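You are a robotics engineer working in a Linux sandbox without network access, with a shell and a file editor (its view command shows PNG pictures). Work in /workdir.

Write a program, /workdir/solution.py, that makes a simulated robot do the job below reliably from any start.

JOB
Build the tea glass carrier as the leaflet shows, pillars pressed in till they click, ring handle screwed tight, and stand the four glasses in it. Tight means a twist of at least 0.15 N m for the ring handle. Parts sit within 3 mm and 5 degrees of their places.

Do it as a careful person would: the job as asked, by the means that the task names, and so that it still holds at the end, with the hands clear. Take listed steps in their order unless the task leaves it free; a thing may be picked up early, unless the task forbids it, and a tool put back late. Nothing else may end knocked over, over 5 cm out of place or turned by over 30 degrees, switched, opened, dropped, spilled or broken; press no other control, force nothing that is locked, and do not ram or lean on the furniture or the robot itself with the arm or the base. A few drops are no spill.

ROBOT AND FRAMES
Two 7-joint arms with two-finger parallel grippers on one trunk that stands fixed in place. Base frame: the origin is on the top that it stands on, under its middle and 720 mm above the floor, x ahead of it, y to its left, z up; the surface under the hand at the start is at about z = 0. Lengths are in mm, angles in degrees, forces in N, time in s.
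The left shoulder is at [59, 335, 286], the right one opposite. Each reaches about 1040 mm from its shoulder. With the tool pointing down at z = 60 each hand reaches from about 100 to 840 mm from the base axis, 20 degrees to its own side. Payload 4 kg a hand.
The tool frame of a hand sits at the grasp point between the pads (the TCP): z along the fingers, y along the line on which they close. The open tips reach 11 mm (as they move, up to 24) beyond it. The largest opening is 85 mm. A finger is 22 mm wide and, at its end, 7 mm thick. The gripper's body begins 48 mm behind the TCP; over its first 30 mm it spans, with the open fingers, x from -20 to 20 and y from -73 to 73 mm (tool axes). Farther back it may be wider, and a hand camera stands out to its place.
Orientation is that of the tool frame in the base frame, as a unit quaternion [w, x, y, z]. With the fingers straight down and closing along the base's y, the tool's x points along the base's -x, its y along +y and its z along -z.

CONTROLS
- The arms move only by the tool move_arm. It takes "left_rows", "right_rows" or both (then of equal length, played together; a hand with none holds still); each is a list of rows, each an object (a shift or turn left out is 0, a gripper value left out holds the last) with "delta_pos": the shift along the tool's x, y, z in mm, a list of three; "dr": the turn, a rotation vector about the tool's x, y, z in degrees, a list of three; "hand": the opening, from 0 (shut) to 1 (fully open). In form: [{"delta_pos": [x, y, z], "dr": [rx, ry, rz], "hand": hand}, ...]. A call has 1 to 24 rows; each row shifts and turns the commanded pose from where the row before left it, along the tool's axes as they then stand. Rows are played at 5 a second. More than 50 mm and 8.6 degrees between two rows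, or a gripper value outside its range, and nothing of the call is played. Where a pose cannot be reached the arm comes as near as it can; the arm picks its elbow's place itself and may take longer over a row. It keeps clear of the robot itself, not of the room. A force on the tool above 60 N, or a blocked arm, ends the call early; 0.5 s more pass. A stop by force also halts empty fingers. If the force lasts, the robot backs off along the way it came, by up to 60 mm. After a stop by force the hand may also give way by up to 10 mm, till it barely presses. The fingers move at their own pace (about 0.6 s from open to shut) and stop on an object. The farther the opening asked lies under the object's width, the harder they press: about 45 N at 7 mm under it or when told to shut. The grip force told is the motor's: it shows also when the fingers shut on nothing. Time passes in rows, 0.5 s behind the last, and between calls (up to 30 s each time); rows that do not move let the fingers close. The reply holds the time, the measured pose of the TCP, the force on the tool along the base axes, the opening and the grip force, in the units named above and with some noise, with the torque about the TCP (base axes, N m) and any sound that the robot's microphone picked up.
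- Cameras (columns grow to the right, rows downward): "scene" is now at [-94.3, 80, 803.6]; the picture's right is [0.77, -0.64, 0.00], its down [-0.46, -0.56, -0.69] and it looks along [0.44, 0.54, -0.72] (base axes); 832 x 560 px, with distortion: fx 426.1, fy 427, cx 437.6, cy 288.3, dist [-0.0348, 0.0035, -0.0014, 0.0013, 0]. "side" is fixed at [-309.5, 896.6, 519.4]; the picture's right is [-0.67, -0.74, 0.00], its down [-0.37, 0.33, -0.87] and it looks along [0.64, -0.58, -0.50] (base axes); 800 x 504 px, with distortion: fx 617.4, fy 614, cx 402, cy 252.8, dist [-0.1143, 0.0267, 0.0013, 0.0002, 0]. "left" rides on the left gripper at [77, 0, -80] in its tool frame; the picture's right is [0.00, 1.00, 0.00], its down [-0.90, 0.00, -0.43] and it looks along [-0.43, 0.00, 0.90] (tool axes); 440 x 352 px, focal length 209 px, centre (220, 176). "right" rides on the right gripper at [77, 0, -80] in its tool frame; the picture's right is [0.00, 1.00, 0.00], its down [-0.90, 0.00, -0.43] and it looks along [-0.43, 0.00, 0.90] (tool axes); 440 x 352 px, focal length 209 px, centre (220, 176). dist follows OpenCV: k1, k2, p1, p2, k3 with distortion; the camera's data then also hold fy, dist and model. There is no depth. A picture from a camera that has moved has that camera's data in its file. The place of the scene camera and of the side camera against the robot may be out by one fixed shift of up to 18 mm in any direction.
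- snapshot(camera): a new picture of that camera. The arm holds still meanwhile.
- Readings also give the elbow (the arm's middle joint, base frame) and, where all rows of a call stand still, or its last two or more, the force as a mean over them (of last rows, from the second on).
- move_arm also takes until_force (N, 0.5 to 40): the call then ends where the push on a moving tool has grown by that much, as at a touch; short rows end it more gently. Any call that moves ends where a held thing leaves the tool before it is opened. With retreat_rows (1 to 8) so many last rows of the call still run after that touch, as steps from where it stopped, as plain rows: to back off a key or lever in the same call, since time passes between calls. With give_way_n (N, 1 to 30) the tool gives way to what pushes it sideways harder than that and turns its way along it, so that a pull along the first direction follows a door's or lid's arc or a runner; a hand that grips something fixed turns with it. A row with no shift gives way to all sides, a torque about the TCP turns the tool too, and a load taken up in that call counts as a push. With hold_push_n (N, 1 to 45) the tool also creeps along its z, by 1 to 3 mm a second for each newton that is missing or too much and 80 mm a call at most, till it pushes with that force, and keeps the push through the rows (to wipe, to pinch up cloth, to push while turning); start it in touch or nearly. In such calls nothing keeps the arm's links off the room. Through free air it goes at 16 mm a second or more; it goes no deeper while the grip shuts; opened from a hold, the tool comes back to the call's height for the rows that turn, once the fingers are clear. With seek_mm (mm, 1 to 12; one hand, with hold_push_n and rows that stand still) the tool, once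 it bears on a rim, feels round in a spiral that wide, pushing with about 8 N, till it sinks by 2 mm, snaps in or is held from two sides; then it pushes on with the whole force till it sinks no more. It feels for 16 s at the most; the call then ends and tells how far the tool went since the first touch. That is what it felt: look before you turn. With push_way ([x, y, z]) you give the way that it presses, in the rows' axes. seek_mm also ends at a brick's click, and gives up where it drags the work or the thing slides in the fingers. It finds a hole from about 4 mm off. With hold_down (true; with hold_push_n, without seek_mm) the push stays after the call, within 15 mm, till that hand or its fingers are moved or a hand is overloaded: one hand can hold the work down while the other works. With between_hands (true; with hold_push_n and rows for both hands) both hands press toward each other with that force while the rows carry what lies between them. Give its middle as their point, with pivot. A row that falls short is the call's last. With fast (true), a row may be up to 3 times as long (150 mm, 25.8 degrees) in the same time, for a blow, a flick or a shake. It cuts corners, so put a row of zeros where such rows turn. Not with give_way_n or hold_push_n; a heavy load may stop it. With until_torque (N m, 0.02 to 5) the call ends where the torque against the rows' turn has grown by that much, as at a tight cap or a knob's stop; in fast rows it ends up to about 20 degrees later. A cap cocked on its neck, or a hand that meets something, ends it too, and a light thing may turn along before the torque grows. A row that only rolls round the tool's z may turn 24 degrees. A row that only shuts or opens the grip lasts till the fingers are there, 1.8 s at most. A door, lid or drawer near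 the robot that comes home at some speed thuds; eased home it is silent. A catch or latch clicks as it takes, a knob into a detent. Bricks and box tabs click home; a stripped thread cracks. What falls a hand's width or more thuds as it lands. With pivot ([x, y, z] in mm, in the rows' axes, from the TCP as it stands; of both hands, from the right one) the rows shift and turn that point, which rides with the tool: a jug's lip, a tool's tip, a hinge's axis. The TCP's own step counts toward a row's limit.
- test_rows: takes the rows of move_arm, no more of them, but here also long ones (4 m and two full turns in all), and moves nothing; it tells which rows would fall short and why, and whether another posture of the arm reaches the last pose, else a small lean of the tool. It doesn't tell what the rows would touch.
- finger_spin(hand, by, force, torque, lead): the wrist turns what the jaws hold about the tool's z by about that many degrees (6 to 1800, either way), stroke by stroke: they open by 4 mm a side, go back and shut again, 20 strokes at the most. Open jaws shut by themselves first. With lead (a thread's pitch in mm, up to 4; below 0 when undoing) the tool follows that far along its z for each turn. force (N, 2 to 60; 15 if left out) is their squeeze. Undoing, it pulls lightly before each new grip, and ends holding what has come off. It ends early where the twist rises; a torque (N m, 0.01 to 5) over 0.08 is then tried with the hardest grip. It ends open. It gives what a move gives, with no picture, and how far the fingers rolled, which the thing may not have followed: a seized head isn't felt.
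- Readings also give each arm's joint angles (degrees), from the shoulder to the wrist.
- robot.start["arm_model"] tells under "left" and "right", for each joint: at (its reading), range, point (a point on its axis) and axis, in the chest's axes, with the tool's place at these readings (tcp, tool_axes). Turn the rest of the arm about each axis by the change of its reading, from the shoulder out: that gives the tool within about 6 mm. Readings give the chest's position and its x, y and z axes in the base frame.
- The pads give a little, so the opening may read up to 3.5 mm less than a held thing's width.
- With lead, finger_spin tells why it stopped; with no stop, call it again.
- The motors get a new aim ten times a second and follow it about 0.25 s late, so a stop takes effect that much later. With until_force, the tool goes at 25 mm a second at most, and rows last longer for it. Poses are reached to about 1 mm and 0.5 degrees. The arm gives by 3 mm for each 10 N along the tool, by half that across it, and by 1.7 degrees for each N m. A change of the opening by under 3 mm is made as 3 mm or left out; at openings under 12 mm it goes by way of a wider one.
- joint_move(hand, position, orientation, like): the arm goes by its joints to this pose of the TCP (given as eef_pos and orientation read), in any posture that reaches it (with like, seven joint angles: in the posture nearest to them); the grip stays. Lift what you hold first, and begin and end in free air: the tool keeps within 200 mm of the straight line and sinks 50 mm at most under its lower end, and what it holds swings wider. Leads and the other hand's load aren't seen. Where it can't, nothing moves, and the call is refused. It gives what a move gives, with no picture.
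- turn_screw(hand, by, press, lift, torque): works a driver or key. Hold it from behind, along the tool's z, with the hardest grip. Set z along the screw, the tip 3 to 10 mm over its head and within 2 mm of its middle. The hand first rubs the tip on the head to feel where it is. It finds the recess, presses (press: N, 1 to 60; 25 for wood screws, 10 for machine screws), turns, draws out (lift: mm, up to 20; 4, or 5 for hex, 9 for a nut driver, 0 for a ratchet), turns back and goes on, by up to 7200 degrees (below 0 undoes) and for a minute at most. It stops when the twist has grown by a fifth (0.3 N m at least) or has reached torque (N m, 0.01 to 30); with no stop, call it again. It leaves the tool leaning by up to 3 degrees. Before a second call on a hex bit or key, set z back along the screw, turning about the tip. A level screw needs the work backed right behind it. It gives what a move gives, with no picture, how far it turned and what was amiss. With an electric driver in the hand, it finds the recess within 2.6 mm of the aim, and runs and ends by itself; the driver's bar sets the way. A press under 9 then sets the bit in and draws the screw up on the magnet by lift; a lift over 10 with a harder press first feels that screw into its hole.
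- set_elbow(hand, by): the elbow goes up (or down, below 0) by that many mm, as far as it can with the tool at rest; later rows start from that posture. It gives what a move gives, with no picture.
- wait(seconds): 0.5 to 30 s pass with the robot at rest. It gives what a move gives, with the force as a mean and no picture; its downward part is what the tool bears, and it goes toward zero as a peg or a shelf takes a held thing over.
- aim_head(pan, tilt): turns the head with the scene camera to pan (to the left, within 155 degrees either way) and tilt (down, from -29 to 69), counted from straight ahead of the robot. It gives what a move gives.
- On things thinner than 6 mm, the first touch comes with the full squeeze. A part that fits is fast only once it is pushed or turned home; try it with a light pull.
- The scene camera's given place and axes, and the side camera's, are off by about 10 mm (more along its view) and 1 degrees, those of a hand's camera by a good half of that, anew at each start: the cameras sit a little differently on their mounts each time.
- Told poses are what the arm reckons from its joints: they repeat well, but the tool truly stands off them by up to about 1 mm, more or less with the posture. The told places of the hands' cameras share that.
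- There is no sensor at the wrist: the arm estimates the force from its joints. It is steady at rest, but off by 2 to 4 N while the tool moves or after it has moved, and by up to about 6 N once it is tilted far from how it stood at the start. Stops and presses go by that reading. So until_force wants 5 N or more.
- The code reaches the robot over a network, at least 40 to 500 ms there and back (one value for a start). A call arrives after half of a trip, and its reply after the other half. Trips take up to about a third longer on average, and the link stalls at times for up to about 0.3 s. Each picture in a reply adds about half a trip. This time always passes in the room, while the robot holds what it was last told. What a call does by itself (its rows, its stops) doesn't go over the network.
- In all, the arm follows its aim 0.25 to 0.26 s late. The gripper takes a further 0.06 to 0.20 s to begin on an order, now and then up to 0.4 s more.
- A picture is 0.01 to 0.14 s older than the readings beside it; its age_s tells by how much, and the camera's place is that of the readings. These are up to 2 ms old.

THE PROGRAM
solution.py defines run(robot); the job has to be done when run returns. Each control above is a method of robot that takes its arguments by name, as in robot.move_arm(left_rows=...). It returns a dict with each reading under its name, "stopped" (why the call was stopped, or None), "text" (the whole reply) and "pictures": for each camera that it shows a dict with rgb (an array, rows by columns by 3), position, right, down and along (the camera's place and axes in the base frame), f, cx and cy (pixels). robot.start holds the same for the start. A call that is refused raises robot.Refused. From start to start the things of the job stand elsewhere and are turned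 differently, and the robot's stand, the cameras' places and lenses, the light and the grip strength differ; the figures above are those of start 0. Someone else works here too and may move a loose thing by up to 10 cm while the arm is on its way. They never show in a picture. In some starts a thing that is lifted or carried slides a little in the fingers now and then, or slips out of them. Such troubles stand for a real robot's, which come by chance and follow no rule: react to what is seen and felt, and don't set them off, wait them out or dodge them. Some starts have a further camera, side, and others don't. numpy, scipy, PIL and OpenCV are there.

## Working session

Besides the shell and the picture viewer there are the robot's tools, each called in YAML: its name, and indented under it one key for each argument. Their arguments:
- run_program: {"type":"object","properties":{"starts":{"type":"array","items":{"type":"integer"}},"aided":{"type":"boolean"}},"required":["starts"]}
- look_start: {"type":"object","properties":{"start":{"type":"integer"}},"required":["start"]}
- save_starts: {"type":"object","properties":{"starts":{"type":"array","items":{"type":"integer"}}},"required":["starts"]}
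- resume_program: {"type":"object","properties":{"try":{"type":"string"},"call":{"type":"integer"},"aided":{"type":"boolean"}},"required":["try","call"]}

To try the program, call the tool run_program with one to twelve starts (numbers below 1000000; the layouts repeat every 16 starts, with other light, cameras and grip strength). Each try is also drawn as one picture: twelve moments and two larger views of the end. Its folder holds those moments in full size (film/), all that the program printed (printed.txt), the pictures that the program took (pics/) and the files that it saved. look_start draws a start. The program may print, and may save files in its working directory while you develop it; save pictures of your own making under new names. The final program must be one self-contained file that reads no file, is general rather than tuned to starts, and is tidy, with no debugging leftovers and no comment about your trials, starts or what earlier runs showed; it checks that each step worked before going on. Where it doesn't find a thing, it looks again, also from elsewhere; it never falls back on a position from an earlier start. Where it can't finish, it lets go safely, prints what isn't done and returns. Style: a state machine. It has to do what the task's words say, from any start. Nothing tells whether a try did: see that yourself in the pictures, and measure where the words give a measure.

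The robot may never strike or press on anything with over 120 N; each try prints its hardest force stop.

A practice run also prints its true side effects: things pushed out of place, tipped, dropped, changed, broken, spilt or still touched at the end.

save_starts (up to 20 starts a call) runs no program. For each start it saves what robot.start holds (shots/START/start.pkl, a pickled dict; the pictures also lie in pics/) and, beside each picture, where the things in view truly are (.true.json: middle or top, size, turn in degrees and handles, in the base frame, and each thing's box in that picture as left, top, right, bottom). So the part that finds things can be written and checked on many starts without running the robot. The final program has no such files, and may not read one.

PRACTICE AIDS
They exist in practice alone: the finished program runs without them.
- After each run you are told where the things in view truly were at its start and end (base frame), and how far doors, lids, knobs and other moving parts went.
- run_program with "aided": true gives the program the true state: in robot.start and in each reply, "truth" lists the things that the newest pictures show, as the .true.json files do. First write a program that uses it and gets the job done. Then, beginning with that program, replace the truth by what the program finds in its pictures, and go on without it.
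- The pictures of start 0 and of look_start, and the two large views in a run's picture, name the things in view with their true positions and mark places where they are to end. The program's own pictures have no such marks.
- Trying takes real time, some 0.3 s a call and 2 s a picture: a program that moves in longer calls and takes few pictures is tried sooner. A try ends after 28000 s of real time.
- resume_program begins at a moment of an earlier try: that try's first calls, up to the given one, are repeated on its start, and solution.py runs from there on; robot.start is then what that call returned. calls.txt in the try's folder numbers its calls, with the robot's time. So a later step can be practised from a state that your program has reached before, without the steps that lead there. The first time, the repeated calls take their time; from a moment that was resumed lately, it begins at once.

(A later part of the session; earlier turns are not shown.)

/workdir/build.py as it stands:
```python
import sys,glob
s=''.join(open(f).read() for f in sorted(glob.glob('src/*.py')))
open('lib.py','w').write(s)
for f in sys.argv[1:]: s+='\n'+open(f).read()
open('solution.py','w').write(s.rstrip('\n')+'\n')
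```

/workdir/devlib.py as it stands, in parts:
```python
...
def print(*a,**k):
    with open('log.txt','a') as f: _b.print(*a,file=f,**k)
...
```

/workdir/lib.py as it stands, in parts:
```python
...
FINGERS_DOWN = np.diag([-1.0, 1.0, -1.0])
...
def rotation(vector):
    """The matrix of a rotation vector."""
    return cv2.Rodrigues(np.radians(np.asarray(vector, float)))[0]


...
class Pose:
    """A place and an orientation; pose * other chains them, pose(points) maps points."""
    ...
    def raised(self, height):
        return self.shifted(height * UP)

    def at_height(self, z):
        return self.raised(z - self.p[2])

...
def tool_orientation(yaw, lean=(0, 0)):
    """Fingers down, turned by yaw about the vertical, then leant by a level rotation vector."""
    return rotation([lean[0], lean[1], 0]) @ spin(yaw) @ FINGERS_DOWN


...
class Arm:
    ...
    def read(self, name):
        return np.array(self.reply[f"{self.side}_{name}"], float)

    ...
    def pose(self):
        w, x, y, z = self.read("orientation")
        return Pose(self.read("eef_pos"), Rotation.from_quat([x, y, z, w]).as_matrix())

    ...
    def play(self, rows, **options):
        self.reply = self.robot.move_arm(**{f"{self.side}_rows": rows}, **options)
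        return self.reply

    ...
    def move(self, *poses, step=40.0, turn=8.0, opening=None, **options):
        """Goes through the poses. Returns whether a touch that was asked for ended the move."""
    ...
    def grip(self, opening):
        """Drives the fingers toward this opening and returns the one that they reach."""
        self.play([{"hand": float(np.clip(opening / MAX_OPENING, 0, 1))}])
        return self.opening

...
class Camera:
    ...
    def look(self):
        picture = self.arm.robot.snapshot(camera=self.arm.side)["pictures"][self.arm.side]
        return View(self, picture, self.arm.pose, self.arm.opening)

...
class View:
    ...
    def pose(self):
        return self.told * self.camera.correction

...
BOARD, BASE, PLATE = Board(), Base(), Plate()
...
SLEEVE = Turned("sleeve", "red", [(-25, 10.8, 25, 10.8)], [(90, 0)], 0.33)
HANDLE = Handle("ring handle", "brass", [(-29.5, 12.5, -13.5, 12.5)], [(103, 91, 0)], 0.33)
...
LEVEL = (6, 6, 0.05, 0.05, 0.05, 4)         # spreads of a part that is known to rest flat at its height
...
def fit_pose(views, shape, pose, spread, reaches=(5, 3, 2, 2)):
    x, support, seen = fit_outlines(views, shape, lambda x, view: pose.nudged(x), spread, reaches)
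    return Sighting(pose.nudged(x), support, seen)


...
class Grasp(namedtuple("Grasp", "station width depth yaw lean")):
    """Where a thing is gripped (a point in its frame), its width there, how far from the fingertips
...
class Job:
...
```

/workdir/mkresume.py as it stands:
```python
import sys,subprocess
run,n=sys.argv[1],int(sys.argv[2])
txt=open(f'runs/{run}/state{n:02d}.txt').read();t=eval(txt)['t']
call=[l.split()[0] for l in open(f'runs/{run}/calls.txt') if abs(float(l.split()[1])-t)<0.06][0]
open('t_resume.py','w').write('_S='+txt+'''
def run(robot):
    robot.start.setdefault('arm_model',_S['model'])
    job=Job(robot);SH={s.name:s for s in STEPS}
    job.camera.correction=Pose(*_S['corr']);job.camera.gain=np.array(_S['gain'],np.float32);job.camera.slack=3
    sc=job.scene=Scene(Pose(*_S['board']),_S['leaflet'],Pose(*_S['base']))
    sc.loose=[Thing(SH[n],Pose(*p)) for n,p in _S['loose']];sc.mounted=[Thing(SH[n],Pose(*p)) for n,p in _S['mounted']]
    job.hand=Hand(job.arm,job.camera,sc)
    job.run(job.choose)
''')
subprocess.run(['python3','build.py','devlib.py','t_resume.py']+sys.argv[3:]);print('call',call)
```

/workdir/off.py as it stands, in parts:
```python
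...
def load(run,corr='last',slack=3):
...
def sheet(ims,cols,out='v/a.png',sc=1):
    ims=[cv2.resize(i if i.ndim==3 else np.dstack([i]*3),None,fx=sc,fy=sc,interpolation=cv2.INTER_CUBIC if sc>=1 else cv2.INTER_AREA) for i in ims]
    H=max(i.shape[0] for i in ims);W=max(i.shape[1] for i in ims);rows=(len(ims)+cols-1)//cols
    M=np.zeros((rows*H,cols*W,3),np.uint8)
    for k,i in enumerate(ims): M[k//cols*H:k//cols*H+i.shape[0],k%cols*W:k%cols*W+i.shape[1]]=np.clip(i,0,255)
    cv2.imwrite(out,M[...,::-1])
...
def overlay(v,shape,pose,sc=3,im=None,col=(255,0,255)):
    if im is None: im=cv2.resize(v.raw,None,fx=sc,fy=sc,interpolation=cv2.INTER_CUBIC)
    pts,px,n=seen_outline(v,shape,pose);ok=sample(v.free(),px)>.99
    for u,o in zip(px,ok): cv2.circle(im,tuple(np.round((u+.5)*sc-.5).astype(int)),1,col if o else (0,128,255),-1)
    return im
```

```bash
cd /workdir; cat > lg.sh <<'E'
#!/bin/sh
d=${1:-$(ls -d runs/* | tail -1)}
sed 's/stopped in row \([0-9]*\) (left hand): the force on the tool changed by as much as was asked[^[]*/TOUCH\1 /; s/Grasp(station=array//' $d/log.txt | grep -v '^== choose' | cut -c1-170
E
chmod +x lg.sh; ./lg.sh
```

```text
== fetch 271.8
refit plate [248.43 224.06  25.02] d [0.52 0.01 0.01] tilt 0.0 sup 0.91 n 160 score 0.79
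MOUNT cost 1.0459298270576936
plan MOUNT ([40.,  0., -3.]), width=33.5, depth=7.0, yaw=180.0, lean=-8)
refit plate [248.43 223.98  25.02] d [-0.   -0.08  0.  ] tilt 0.0 sup 0.87 n 312 score 0.77
gripped 33.2 39.8 [-0.9  2.1  1.1] [ 1.02 -0.2   0.36]
== mount 295.5
goal [428.46 223.48  77.03] 0
base [427.99 223.46  29.03] 0.28 sup 0.69 n 86
base [427.97 223.5   29.03] 0.25 sup 0.76 n 152
held plate [-41.02   0.2   19.92] [ 0.21  0.35 -0.14 -0.07 -0.26 -0.02] 0.91 [ 0.27  0.43 -0.22 -0.07 -0.27 -0.06] 0.92 n 128 33.2
lower [-0.25  0.25  0.09] [ 0.5 -0.9  0.1] TOUCH18 []
== fetch 314.9
refit sleeve [371.88  63.09  34.  ] d [-0.3   0.85 -0.  ] tilt 0.0 sup 0.68 n 28 score 0.71
MOUNT cost 0.18645687135240047
plan MOUNT ([ 0.,  0., 13.]), width=22, depth=12, yaw=150, lean=0)
refit sleeve [371.79  63.02  34.  ] d [-0.09 -0.07 -0.  ] tilt 0.0 sup 0.64 n 56 score 0.72
gripped 21.7 39.7 [-0.9 -0.5 -0.5] [0.4  0.08 0.7 ]
== mount 337.9
goal [427.98 223.5  102.03] 30
base [427.28 223.46  77.03] 0.18 sup 0.98 n 145
base [427.44 223.6   77.03] 0.18 sup 0.99 n 271
held sleeve [-0.4  0.  26.2] [-0.05  0.28  0.01 -0.11 -0.02 -0.  ] 0.66 [ 0.2   0.4   1.63 -0.17 -2.88 -0.01] 1.00 n 35 21.7
lower [ 0.15  0.39 -0.63] [ 3.  -2.   1.4] None []
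== fetch 356.1
refit ring handle [489.79  54.63  18.67] d [0.4  0.52 0.49] tilt 103.6 sup 0.91 n 221 score 0.73
STAND cost 4.428552568300938
plan STAND ([0., 0., 7.]), width=45, depth=8, yaw=0, lean=55)
refit ring handle [489.95  54.72  18.95] d [0.16 0.09 0.28] tilt 103.4 sup 0.84 n 299 score 0.59
gripped 43.1 35.1 [-1.6  1.8 -0.2] [-0.03 -0.76  0.38]
== put_down 388.9
goal [347.09  32.91  38.49] 180
held ring handle [-1.56 -0.   22.71] [-0.28  0.11  0.15  0.05  0.02 -0.07] 0.72 [-1.46 -0.02  2.2   0.12  0.54 -0.15] 0.85 n 65 43.1
lower [-0.81 -0.37  3.55] [-0.2  1.4 -0.4] TOUCH5 []
== fetch 400.0
refit ring handle [346.89  32.16  38.49] d [-0.21 -0.76 -0.  ] tilt 0.0 sup 1.00 n 41 score 0.68
MOUNT cost 1.1375763000928005
plan MOUNT ([ -0. ,  -0. , -21.5]), width=25, depth=5.5, yaw=90, lean=0)
refit ring handle [347.    32.37  38.48] d [ 0.11  0.21 -0.  ] tilt 0.0 sup 0.87 n 84 score 0.68
gripped 25.6 40.1 [1.1 2.3 1.2] [0.2  0.33 0.52]
== mount 427.9
goal [427.45 223.6  156.53] -165
base [427.95 223.4   77.04] 0.25 sup 0.93 n 136
base [427.94 223.58  77.04] 0.23 sup 0.95 n 256
held ring handle [-0.33  0.   -1.99] [ 0.45 -0.28  0.24  0.09  0.15  0.01] 0.57 [ 0.12 -0.54  2.19 -0.04 -1.41  0.11] 0.70 n 61 25.6
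lower [ 0.09 -0.12  2.85] [-0.5  1.4  0.2] TOUCH4 []
== tighten 440.7
pre [428.5 223.8 159.6] [-1.6  1.5  5.1] [-0.12  0.17 -0.05] -79.8
turn [428.4 223.8 159.2] [ 0.9  1.1 -1.3] [ 0.02 -0.05  0.13] -39.7 stopped in row 6 (left hand): the torque grew by the amount asked; the commanded pose is now the measu
turn [428.3 223.9 159.1] [-0.7 -2.2 -3.3] [ 0.55 -0.01 -0.1 ] 15.4 None []
26.0
pre [428.6 223.4 162.3] [-2.8  2.7  5.4] [-0.18 -0.3  -0.16] -83.2
turn [428.  223.3 161.5] [-2.5  0.7  3.2] [ 0.13 -0.09 -0.09] -37.0 None []
turn [428.1 224.  161.2] [-1.6  2.5  4.5] [ 0.22 -0.13  0.  ] 16.3 None []
26.0
pre [428.7 223.6 161.5] [-1.6 -0.6  5.7] [ 0.19 -0.01  0.06] -82.2
turn [428.2 223.5 161. ] [-1.9  1.2  2.4] [ 0.21 -0.25  0.11] -36.5 None []
turn [428.2 223.7 160.8] [-2.3  0.6  4.2] [ 0.24 -0.37  0.04] 17.0 None []
26.0
```

```bash
cd /workdir && grep -n ' 440.7 ' runs/011_start20/calls.txt; python3 mkresume.py 011_start20 6 && cat > t_x.py <<'E'
def _x(self):
    arm=self.arm;z0=arm.pose.p[2];top=arm.pose;hi=0
    for stroke in range(14):
        arm.play([{"delta_pos": [0, 0, 2.5]}, {}]);o=[]
        for k in range(9):
            r = arm.play([{"dr": [0, 0, 10]}] * 2)
            o.append('%.2f'%arm.read('moment')[2]+(r['text'].split('heard')[1] if 'heard' in r['text'] else ''))
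            if abs(arm.read('moment')[2])>0.33:
                hi+=1
                if hi>=2: break
        print(stroke,'z %.1f fz %.1f'%(arm.pose.p[2],arm.read('wrist_force')[2]),' '.join(o))
        z=arm.pose.p[2]
        arm.aim=arm.pose;arm.move(arm.aim.raised(0.3));arm.grip(64)
        v=self.camera.look();s=fit_pose([v],PLATE,self.scene.base*Pose([0,0,48]),LEVEL,(10,6,3,2))
        print('   plate',s.pose.p,'%.1f %.2f'%(s.pose.yaw,s.support),[(t['centre'],t['yaw']) for t in v.truth if t['name']=='ring handle'])
        if hi>=2: break
        arm.move(top.at_height(z+0.5),turn=20);arm.grip(0)
Job.choose=_x
E
python3 mkresume.py 011_start20 6 t_x.py
```

```text
256:256 440.7 s move_arm
call 204
call 204
```

resume_program:
  try: "011_start20"
  call: 256
  aided: true

```text
start 20: the program ran to its end; ended at 658 s after 141 calls; force stops 0; side effects: none; picture: runs/012_start20/film.png
truly, at the start (base frame, mm): teal hole plate middle [249.0, 225.0, 22.0], turned -90.0 degrees; red sleeve middle [373.0, 64.0, 34.0], turned -109.0 degrees; tea glass middle [193.0, 396.0, 52.0], turned 175.0 degrees; tea glass middle [299.0, 380.0, 52.0], turned -90.0 degrees; tea glass middle [401.0, 363.0, 52.0], turned 48.0 degrees; tea glass middle [549.0, 370.0, 43.0], turned -139.0 degrees; brass pillar middle [217.0, 107.0, 41.0], turned -90.0 degrees; brass pillar middle [217.0, 52.0, 41.0], turned -90.0 degrees; brass pillar middle [272.0, 107.0, 41.0], turned -90.0 degrees; brass pillar middle [272.0, 52.0, 41.0], turned -90.0 degrees; ring handle middle [490.0, 56.0, 18.0], turned -35.0 degrees; mug middle [383.0, 575.0, 124.0], turned -128.0 degrees; tea cup middle [473.0, 581.0, 116.0], turned -97.0 degrees; tea cup middle [547.0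, 573.0, 116.0], turned -92.0 degrees; mug middle [314.0, 582.0, 124.0], turned -114.0 degrees; serving tray middle [450.0, 650.0, 100.0], turned -90.0 degrees
truly, at the end (base frame, mm): teal hole plate middle [429.0, 222.0, 74.0], turned 161.0 degrees; red sleeve middle [429.0, 221.0, 102.0], turned 176.0 degrees; tea glass middle [193.0, 395.0, 52.0], turned 174.0 degrees; tea glass middle [299.0, 377.0, 52.0], turned -91.0 degrees; tea glass middle [400.0, 358.0, 52.0], turned 47.0 degrees; tea glass middle [549.0, 370.0, 43.0], turned -139.0 degrees; brass pillar middle [449.0, 282.0, 49.0], turned 161.0 degrees; brass pillar middle [408.0, 161.0, 49.0], turned -154.0 degrees; brass pillar middle [368.0, 242.0, 49.0], turned 176.0 degrees; brass pillar middle [489.0, 201.0, 49.0], turned -79.0 degrees; ring handle middle [429.0, 222.0, 157.0], turned 102.0 degrees; carrier base middle [429.0, 222.0, 73.0], turned 161.0 degrees; pale parts board middle [338.0, 221.0, 11.0], turned -91.0 degrees; glass carrier leaflet middle [665.0, 225.0, 133.0], turned -90.0 degrees; sugar bowl lid middle [550.0, -75.0, 76.0], turned -90.0 degrees; teaspoon middle [420.0, -110.0, 7.0], turned 86.0 degrees
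```

```bash
cd /workdir; ./lg.sh
```

```text
== _x 440.7
0 z 158.5 fz 0.8 -0.08 0.05 -0.09 0.13 0.00 0.07 -0.04 -0.11 -0.03
   plate [428.31 223.98  77.04] 0.2 0.92 [([429.0, 225.0, 161.0], 106.0)]
1 z 156.9 fz 3.1 0.07 0.00 0.05 0.02 -0.03 0.09 0.13 -0.11 -0.03
   plate [428.25 224.03  77.04] 0.2 0.91 [([429.0, 225.0, 161.0], -74.0)]
2 z 154.7 fz 5.2 -0.06 -0.15 -0.11 -0.10 -0.08 -0.01 -0.05 0.05 -0.22
   plate [428.24 223.93  77.03] 0.1 0.91 [([429.0, 225.0, 160.0], 106.0)]
3 z 152.0 fz 4.1 -0.09 -0.07 0.03 0.08 0.10 0.05 -0.13 -0.09 -0.13
   plate [428.29 223.53  77.03] 0.2 0.92 [([429.0, 225.0, 160.0], -74.0)]
4 z 150.5 fz 3.3 -0.08 -0.13 -0.06 -0.03 -0.02 0.12 -0.04 0.00 -0.09
   plate [428.44 223.57  77.03] 0.1 0.91 [([429.0, 224.0, 159.0], 105.0)]
5 z 148.3 fz 3.7 -0.05 0.10 0.12 0.06 0.22 0.05 -0.12 -0.04 0.04
   plate [428.6  222.86  77.03] 0.1 0.88 [([429.0, 224.0, 158.0], -75.0)]
6 z 145.9 fz 3.2 0.17 -0.03 -0.05 -0.19 -0.09 0.11 0.00 0.06 -0.04
   plate [428.81 222.22  77.03] 0.0 0.85 [([430.0, 223.0, 158.0], 106.0)]
7 z 144.0 fz 3.0 -0.08 -0.05 -0.13 -0.19 -0.06 -0.06 -0.10 -0.26 0.00
   plate [429.02 220.98  77.03] -0.1 0.86 [([430.0, 222.0, 157.0], -75.0)]
8 z 140.3 fz -0.6 0.05 0.26 0.21 0.22 -0.02 0.23 0.21 0.31 0.30
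   plate [424.2  226.25  77.03] -2.2 0.12 [([429.0, 220.0, 157.0], 142.0)]
9 z 139.9 fz 5.4 0.74 0.50
   plate [428.62 220.49  77.03] 0.1 0.08 [([429.0, 222.0, 157.0], 102.0)]
```

```bash
cd /workdir && python3 - <<'E'
from off import *
cam,V=load('011_start20');print([(v.n,round(v.opening)) for v in V])
H=[v for v in V if 20<v.opening<45]
def c(v,sh,hold): return overlay(v,sh,v.tool*hold,4)[480:1280,560:1200]
s=[v for v in V if 21<v.opening<23][-1];r=[v for v in V if 42<v.opening<45][0];u=[v for v in V if 25<v.opening<27][1]
Rr=(tool_orientation(0)@rotation([0,55,0])).T@rotation([0,103.4,0])
sheet([c(s,SLEEVE,Pose([-.4,0,26.2],FINGERS_DOWN)),c(r,HANDLE,Pose([-1.56,0,22.71],Rr)),c(u,HANDLE,Pose([-.33,0,-1.99],tool_orientation(90).T))],3,sc=.75)
E
```

```text
[(0, 85), (1, 85), (2, 33), (3, 33), (4, 85), (5, 85), (6, 22), (7, 22), (8, 85), (9, 85), (10, 85), (11, 85), (12, 43), (13, 85), (14, 85), (15, 26), (16, 26), (17, 26), (18, 26), (19, 26)]
```

View /workdir/v/a.png

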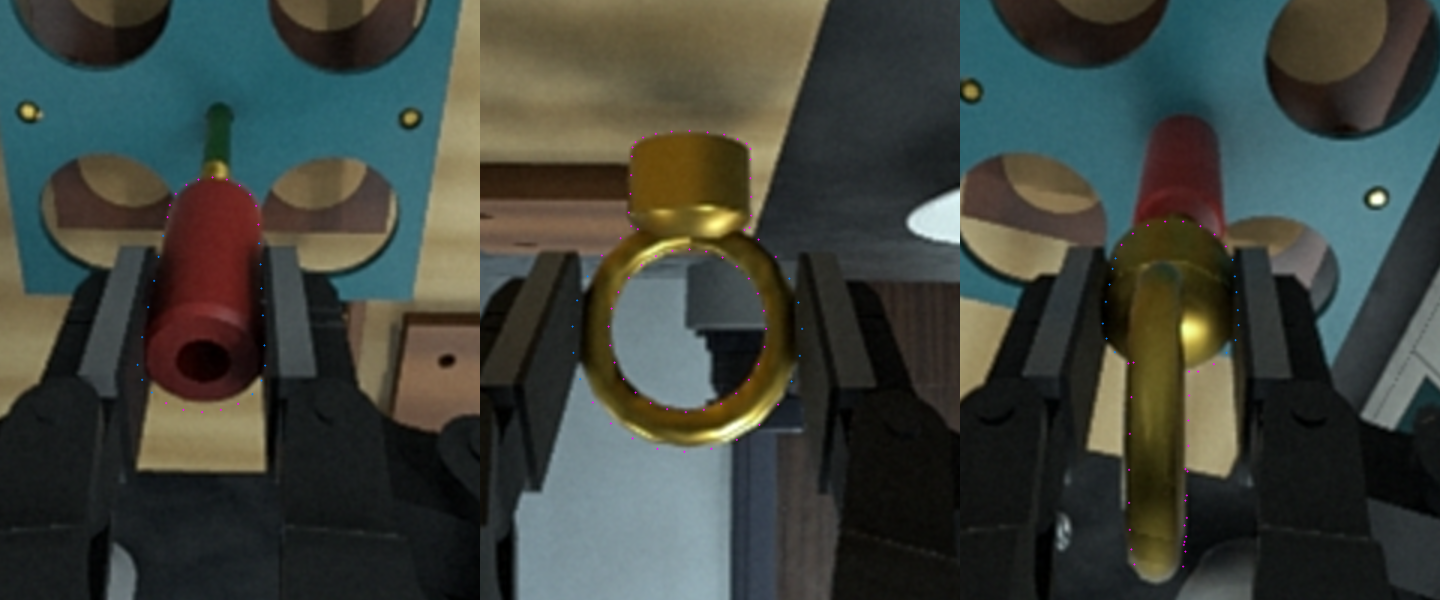

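```bash
cd /workdir && wc -l src/*.py && cat src/10_core.py src/20_arm.py
```

```text
  177 src/10_core.py
  136 src/20_arm.py
  141 src/30_camera.py
  275 src/35_shapes.py
   37 src/40_square.py
  150 src/45_search.py
  215 src/50_plan.py
  164 src/60_hand.py
  132 src/70_job.py
 1427 total
"""Builds the tea glass carrier and stands the four glasses in it.

The left arm does the work with its hand camera; the right arm keeps out of the way.
Lengths are in mm and angles in degrees, in the robot's base frame unless said otherwise.
"""
import copy
import itertools
from collections import namedtuple
from enum import Enum
from functools import cache, cached_property, lru_cache, partial, wraps

import cv2
import numpy as np
from scipy.spatial.distance import cdist
from scipy.spatial.transform import Rotation

# ---------------------------------------------------------------------------------------------
# The kit
# ---------------------------------------------------------------------------------------------

BOARD_HALF, BOARD_HEIGHT = (170.0, 215.0), 9.0
RACK = ((-97.5, -145.5), (50.0, 50.0), 12.0)        # what is fixed on the board: middle, half size, height
RAILS = [((-93.0, y), (65.0, 16.0), 10.0) for y in (-64.0, 64.0)]
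LEAFLET_HALF_WIDTH, LEAFLET_LENGTH, LEAFLET_LEAN = 215.0, 326.0, 35.0
SQUARE = 75.0                       # half the side of the base and of the plate
BASE_HEIGHT = 20.0
SEAT_OFFSET, CORK_RADIUS = 40.0, 22.1
CORK_COLOUR = np.array([170.0, 134.0, 87.0])
SOCKET_OFFSET, SOCKET_RADIUS = 64.0, 4.0
PIN_LENGTH, PLATE_LEVEL, SLEEVE_LEVEL = 9.0, 48.0, 98.0     # levels of their tops over the base
ROD_RADIUS, ROD_HEIGHT = 4.0, 107.0
PLATE_THICKNESS, BIG_HOLE_RADIUS = 6.0, 25.6
CORNERS = np.array([[1, 1, 0], [-1, 1, 0], [-1, -1, 0], [1, -1, 0]], float)
SIDES = np.array([[1, 0, 0], [0, 1, 0], [-1, 0, 0], [0, -1, 0]], float)

UP = np.array([0.0, 0.0, 1.0])
FINGERS_DOWN = np.diag([-1.0, 1.0, -1.0])
MAX_OPENING = 85.0
CAMERA_PLACE = np.array([77.0, 0.0, -80.0])


class Setback(Exception):
    """A step did not work; the state machine looks at the scene again and retries."""


# ---------------------------------------------------------------------------------------------
# Geometry
# ---------------------------------------------------------------------------------------------

def norm(v):
    return float(np.linalg.norm(v))


def unit(v):
    v = np.asarray(v, float)
    return v / np.maximum(np.linalg.norm(v, axis=-1, keepdims=True), 1e-9)


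def rotation(vector):
    """The matrix of a rotation vector."""
    return cv2.Rodrigues(np.radians(np.asarray(vector, float)))[0]


def rotation_vector(matrix):
    return Rotation.from_matrix(matrix).as_rotvec(degrees=True)


def spin(yaw):
    return rotation([0, 0, yaw])


def heading(v):
    return float(np.degrees(np.arctan2(v[1], v[0])))


def wrapped(angle):
    return (angle + 180) % 360 - 180


def angle_between(a, b):
    return float(np.degrees(np.arccos(np.clip(unit(a) @ unit(b), -1, 1))))


def swing(a, b):
    """The rotation vector of the shortest turn that takes direction a to direction b."""
    return unit(np.cross(a, b)) * angle_between(a, b)


def circle(count):
    t = np.linspace(0, 2 * np.pi, count, endpoint=False)
    return np.c_[np.cos(t), np.sin(t), np.zeros(count)]


class Pose:
    """A place and an orientation; pose * other chains them, pose(points) maps points."""

    def __init__(self, p=(0, 0, 0), R=np.eye(3)):
        self.p, self.R = np.array(p, float), np.array(R, float)

    def __mul__(self, other):
        return Pose(self(other.p), self.R @ other.R)

    def __call__(self, points):
        return np.asarray(points, float) @ self.R.T + self.p

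    def inverse(self):
        return Pose(-self.R.T @ self.p, self.R.T)

    def shifted(self, offset):
        return Pose(self.p + offset, self.R)

    def raised(self, height):
        return self.shifted(height * UP)

    def at_height(self, z):
        return self.raised(z - self.p[2])

    def nudged(self, change):
        """Shifted by change[:3] and turned about its own origin by change[3:]."""
        return Pose(self.p + change[:3], rotation(change[3:6]) @ self.R)

    @property
    def axis(self):
        return self.R[:, 2]

    @property
    def yaw(self):
        return heading(self.R[:, 0])

    @property
    def tilt(self):
        return angle_between(self.axis, UP)


def tool_orientation(yaw, lean=(0, 0)):
    """Fingers down, turned by yaw about the vertical, then leant by a level rotation vector."""
    return rotation([lean[0], lean[1], 0]) @ spin(yaw) @ FINGERS_DOWN


def tool_angles(R):
    """The lean (two numbers) and the yaw of a tool orientation."""
    lean = swing(-UP, R[:, 2])
    return np.array([lean[0], lean[1], heading((rotation(lean).T @ R @ FINGERS_DOWN)[:, 0])])


def fingertip(opening):
    """How far the fingertips reach beyond the TCP at this opening."""
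    return min(24.5, np.sqrt(57.15 ** 2 - (opening / 2 - 4.9) ** 2) - 32.0)


@lru_cache(maxsize=64)
def hand_boxes(opening):
    """The hand as boxes (low corner, high corner) in the tool frame, those of the fingertips first."""
    tip, half = fingertip(opening), opening / 2

    def span(z):
        return np.interp(z, (-85, tip - 46), (max(68, half + 31), half + 31))

    finger = [((-11, half, tip - 8), (11, half + 8, tip)),
              ((-11, half, tip - 38), (11, half + 14, tip - 8)),
              ((-15, half, tip - 52), (15, span(tip - 52), tip - 38)),
              ((-17, half, -48), (17, span(-48), tip - 52))]
    fingers = [box for a, b in finger for box in ((a, b), ((a[0], -b[1], a[2]), (b[0], -a[1], b[2])))]
    body = [((-20, -span(low), low), (20, span(low), high)) for low, high in ((-62, -48), (-100, -62))]
    body += [((-38, -38, -190), (38, 38, -85)),
             ((-62, -62, -380), (62, 62, -190)),
             ((-54, -19, -122), (-30, 19, -78)),
             ((30, -14, -120), (96, 14, -76)),
             ((30, -48, -168), (74, 48, -128))]
    return np.array(fingers + body, float)


def box_corners(boxes):
    pick = np.array(list(itertools.product((0, 1), repeat=3)))
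    return boxes[:, pick, np.arange(3)]


# ---------------------------------------------------------------------------------------------
# Motion
# ---------------------------------------------------------------------------------------------

class Arm:
    """Moves one arm through poses in the base frame and keeps its newest readings."""

    UPPER_ARM, FOREARM, HAND = 420.8, 314.3, 309.6
    ROWS_PER_CALL = 24

    def __init__(self, robot, side):
        self.robot, self.side = robot, side
        model = robot.start["arm_model"][side]
        self.shoulder = np.add(model["point"][1], robot.start["chest position"])
        self.roll_sign = np.sign(np.dot(model["axis"][6], np.array(model["tool_axes"])[2]))
        self.reply = robot.start
        self.aim = self.pose

    def read(self, name):
        return np.array(self.reply[f"{self.side}_{name}"], float)

    @property
    def pose(self):
        w, x, y, z = self.read("orientation")
        return Pose(self.read("eef_pos"), Rotation.from_quat([x, y, z, w]).as_matrix())

    @property
    def opening(self):
        return float(self.read("gripper_width"))

    def wrist(self, pose):
        return pose.p - self.HAND * pose.axis - self.shoulder

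    def roll(self, pose, near=0.0):
        """The last joint's angle at this pose with the elbow up, within half a turn of near."""
        return wrapped(heading(self.wrist(pose)) - 180 - tool_angles(pose.R)[2] - near) + near

    def strain(self, pose):
        """Near 0 for a pose in easy reach, 1 or more for one that the arm is unlikely to reach."""
        wrist = self.wrist(pose)
        distance, level = norm(wrist), norm(wrist[:2])
        if not 245 < distance < 725 or level < 120:
            return 9.0
        rise = np.arctan2(wrist[2], level) + np.arccos(
            (self.UPPER_ARM ** 2 + distance ** 2 - self.FOREARM ** 2) / (2 * self.UPPER_ARM * distance))
        elbow = self.UPPER_ARM * np.r_[np.cos(rise) * wrist[:2] / level, np.sin(rise)]
        bend = angle_between(wrist - elbow, pose.axis)
        return max(0.0, (290 - distance) / 38, (distance - 670) / 50, (bend - 95) / 18, (20 - bend) / 25,
                   (abs(self.roll(pose)) - 135) / 40)

    def path(self, poses, step, turn):
        """Poses on the way from the present aim through these, at most step and turn apart.

        Place, lean and yaw change evenly, and the yaw goes the way round that the wrist allows.
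        """
        here = np.r_[self.aim.p, tool_angles(self.aim.R)]
        roll = self.roll(self.aim, self.roll_sign * self.read("joint angles")[6])
        here[5] = heading(self.wrist(self.aim)) - 180 - roll
        way = []
        for pose in poses:
            change = np.r_[pose.p, tool_angles(pose.R)] - here
            change[5] = wrapped(change[5])
            if abs(change[5]) > 15:
                change[5] = heading(self.wrist(pose)) - 180 - self.roll(pose) - here[5]
            count = int(np.ceil(max(norm(change[:3]) / step, norm(change[3:]) / turn, 1e-6)))
            for c in np.linspace(here, here + change, count + 1)[1:]:
                way.append(Pose(c[:3], tool_orientation(c[5], c[3:5])))
            here = here + change
        return way

    @staticmethod
    def _rows(start, way):
        steps = [a.inverse() * b for a, b in zip([start] + way, way)]
        return [{"delta_pos": s.p.tolist(), "dr": rotation_vector(s.R).tolist()} for s in steps]

    def play(self, rows, **options):
        self.reply = self.robot.move_arm(**{f"{self.side}_rows": rows}, **options)
        return self.reply

    def can_reach(self, *poses):
        """Whether the arm can go through these poses from where it is."""
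        step, turn = 120.0, 40.0
        while len(way := self.path(poses, step, turn)) > self.ROWS_PER_CALL:
            step, turn = 1.3 * step, 1.3 * turn
        try:
            reply = self.robot.test_rows(**{f"{self.side}_rows": self._rows(self.aim, way)})
        except self.robot.Refused:
            return False
        return "fall short" not in reply["text"]

    def move(self, *poses, step=40.0, turn=8.0, opening=None, **options):
        """Goes through the poses. Returns whether a touch that was asked for ended the move."""
        way = self.path(poses, step, turn)
        way += way[-1:] * (not options)
        for first in range(0, len(way), self.ROWS_PER_CALL):
            part = way[first:first + self.ROWS_PER_CALL]
            rows = self._rows(self.aim, part)
            if opening is not None:
                rows[0]["hand"] = opening / MAX_OPENING
            reply = self.play(rows, **options)
            error = part[-1].inverse() * self.pose
            on_course = norm(error.p) < 1.3 and norm(rotation_vector(error.R)) < 0.5
            self.aim = part[-1] if on_course and not reply["stopped"] else self.pose
            if reply["stopped"] and "as was asked" in reply["stopped"]:
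                return True
            if reply["stopped"]:
                raise Setback(f"the move was stopped ({reply['stopped']})")
            if "out of reach" in reply["text"]:
                self.aim = self.pose
                if norm(error.p) > 8 or norm(rotation_vector(error.R)) > 3:
                    raise Setback("a pose is out of reach")
        return False

    def settle(self, pose, within=0.45):
        """Trims away what is left between the measured pose and this one."""
        for _ in range(3):
            error = self.pose.inverse() * pose
            if norm(error.p) < within and norm(rotation_vector(error.R)) < 0.3:
                break
            self.aim = self.pose
            self.move(pose)
        self.aim = pose

    def grip(self, opening):
        """Drives the fingers toward this opening and returns the one that they reach."""
        self.play([{"hand": float(np.clip(opening / MAX_OPENING, 0, 1))}])
        return self.opening

    def raise_elbow(self):
        try:
            self.reply = self.robot.set_elbow(hand=self.side, by=200)
        except self.robot.Refused:
            return
        self.aim = self.pose
```

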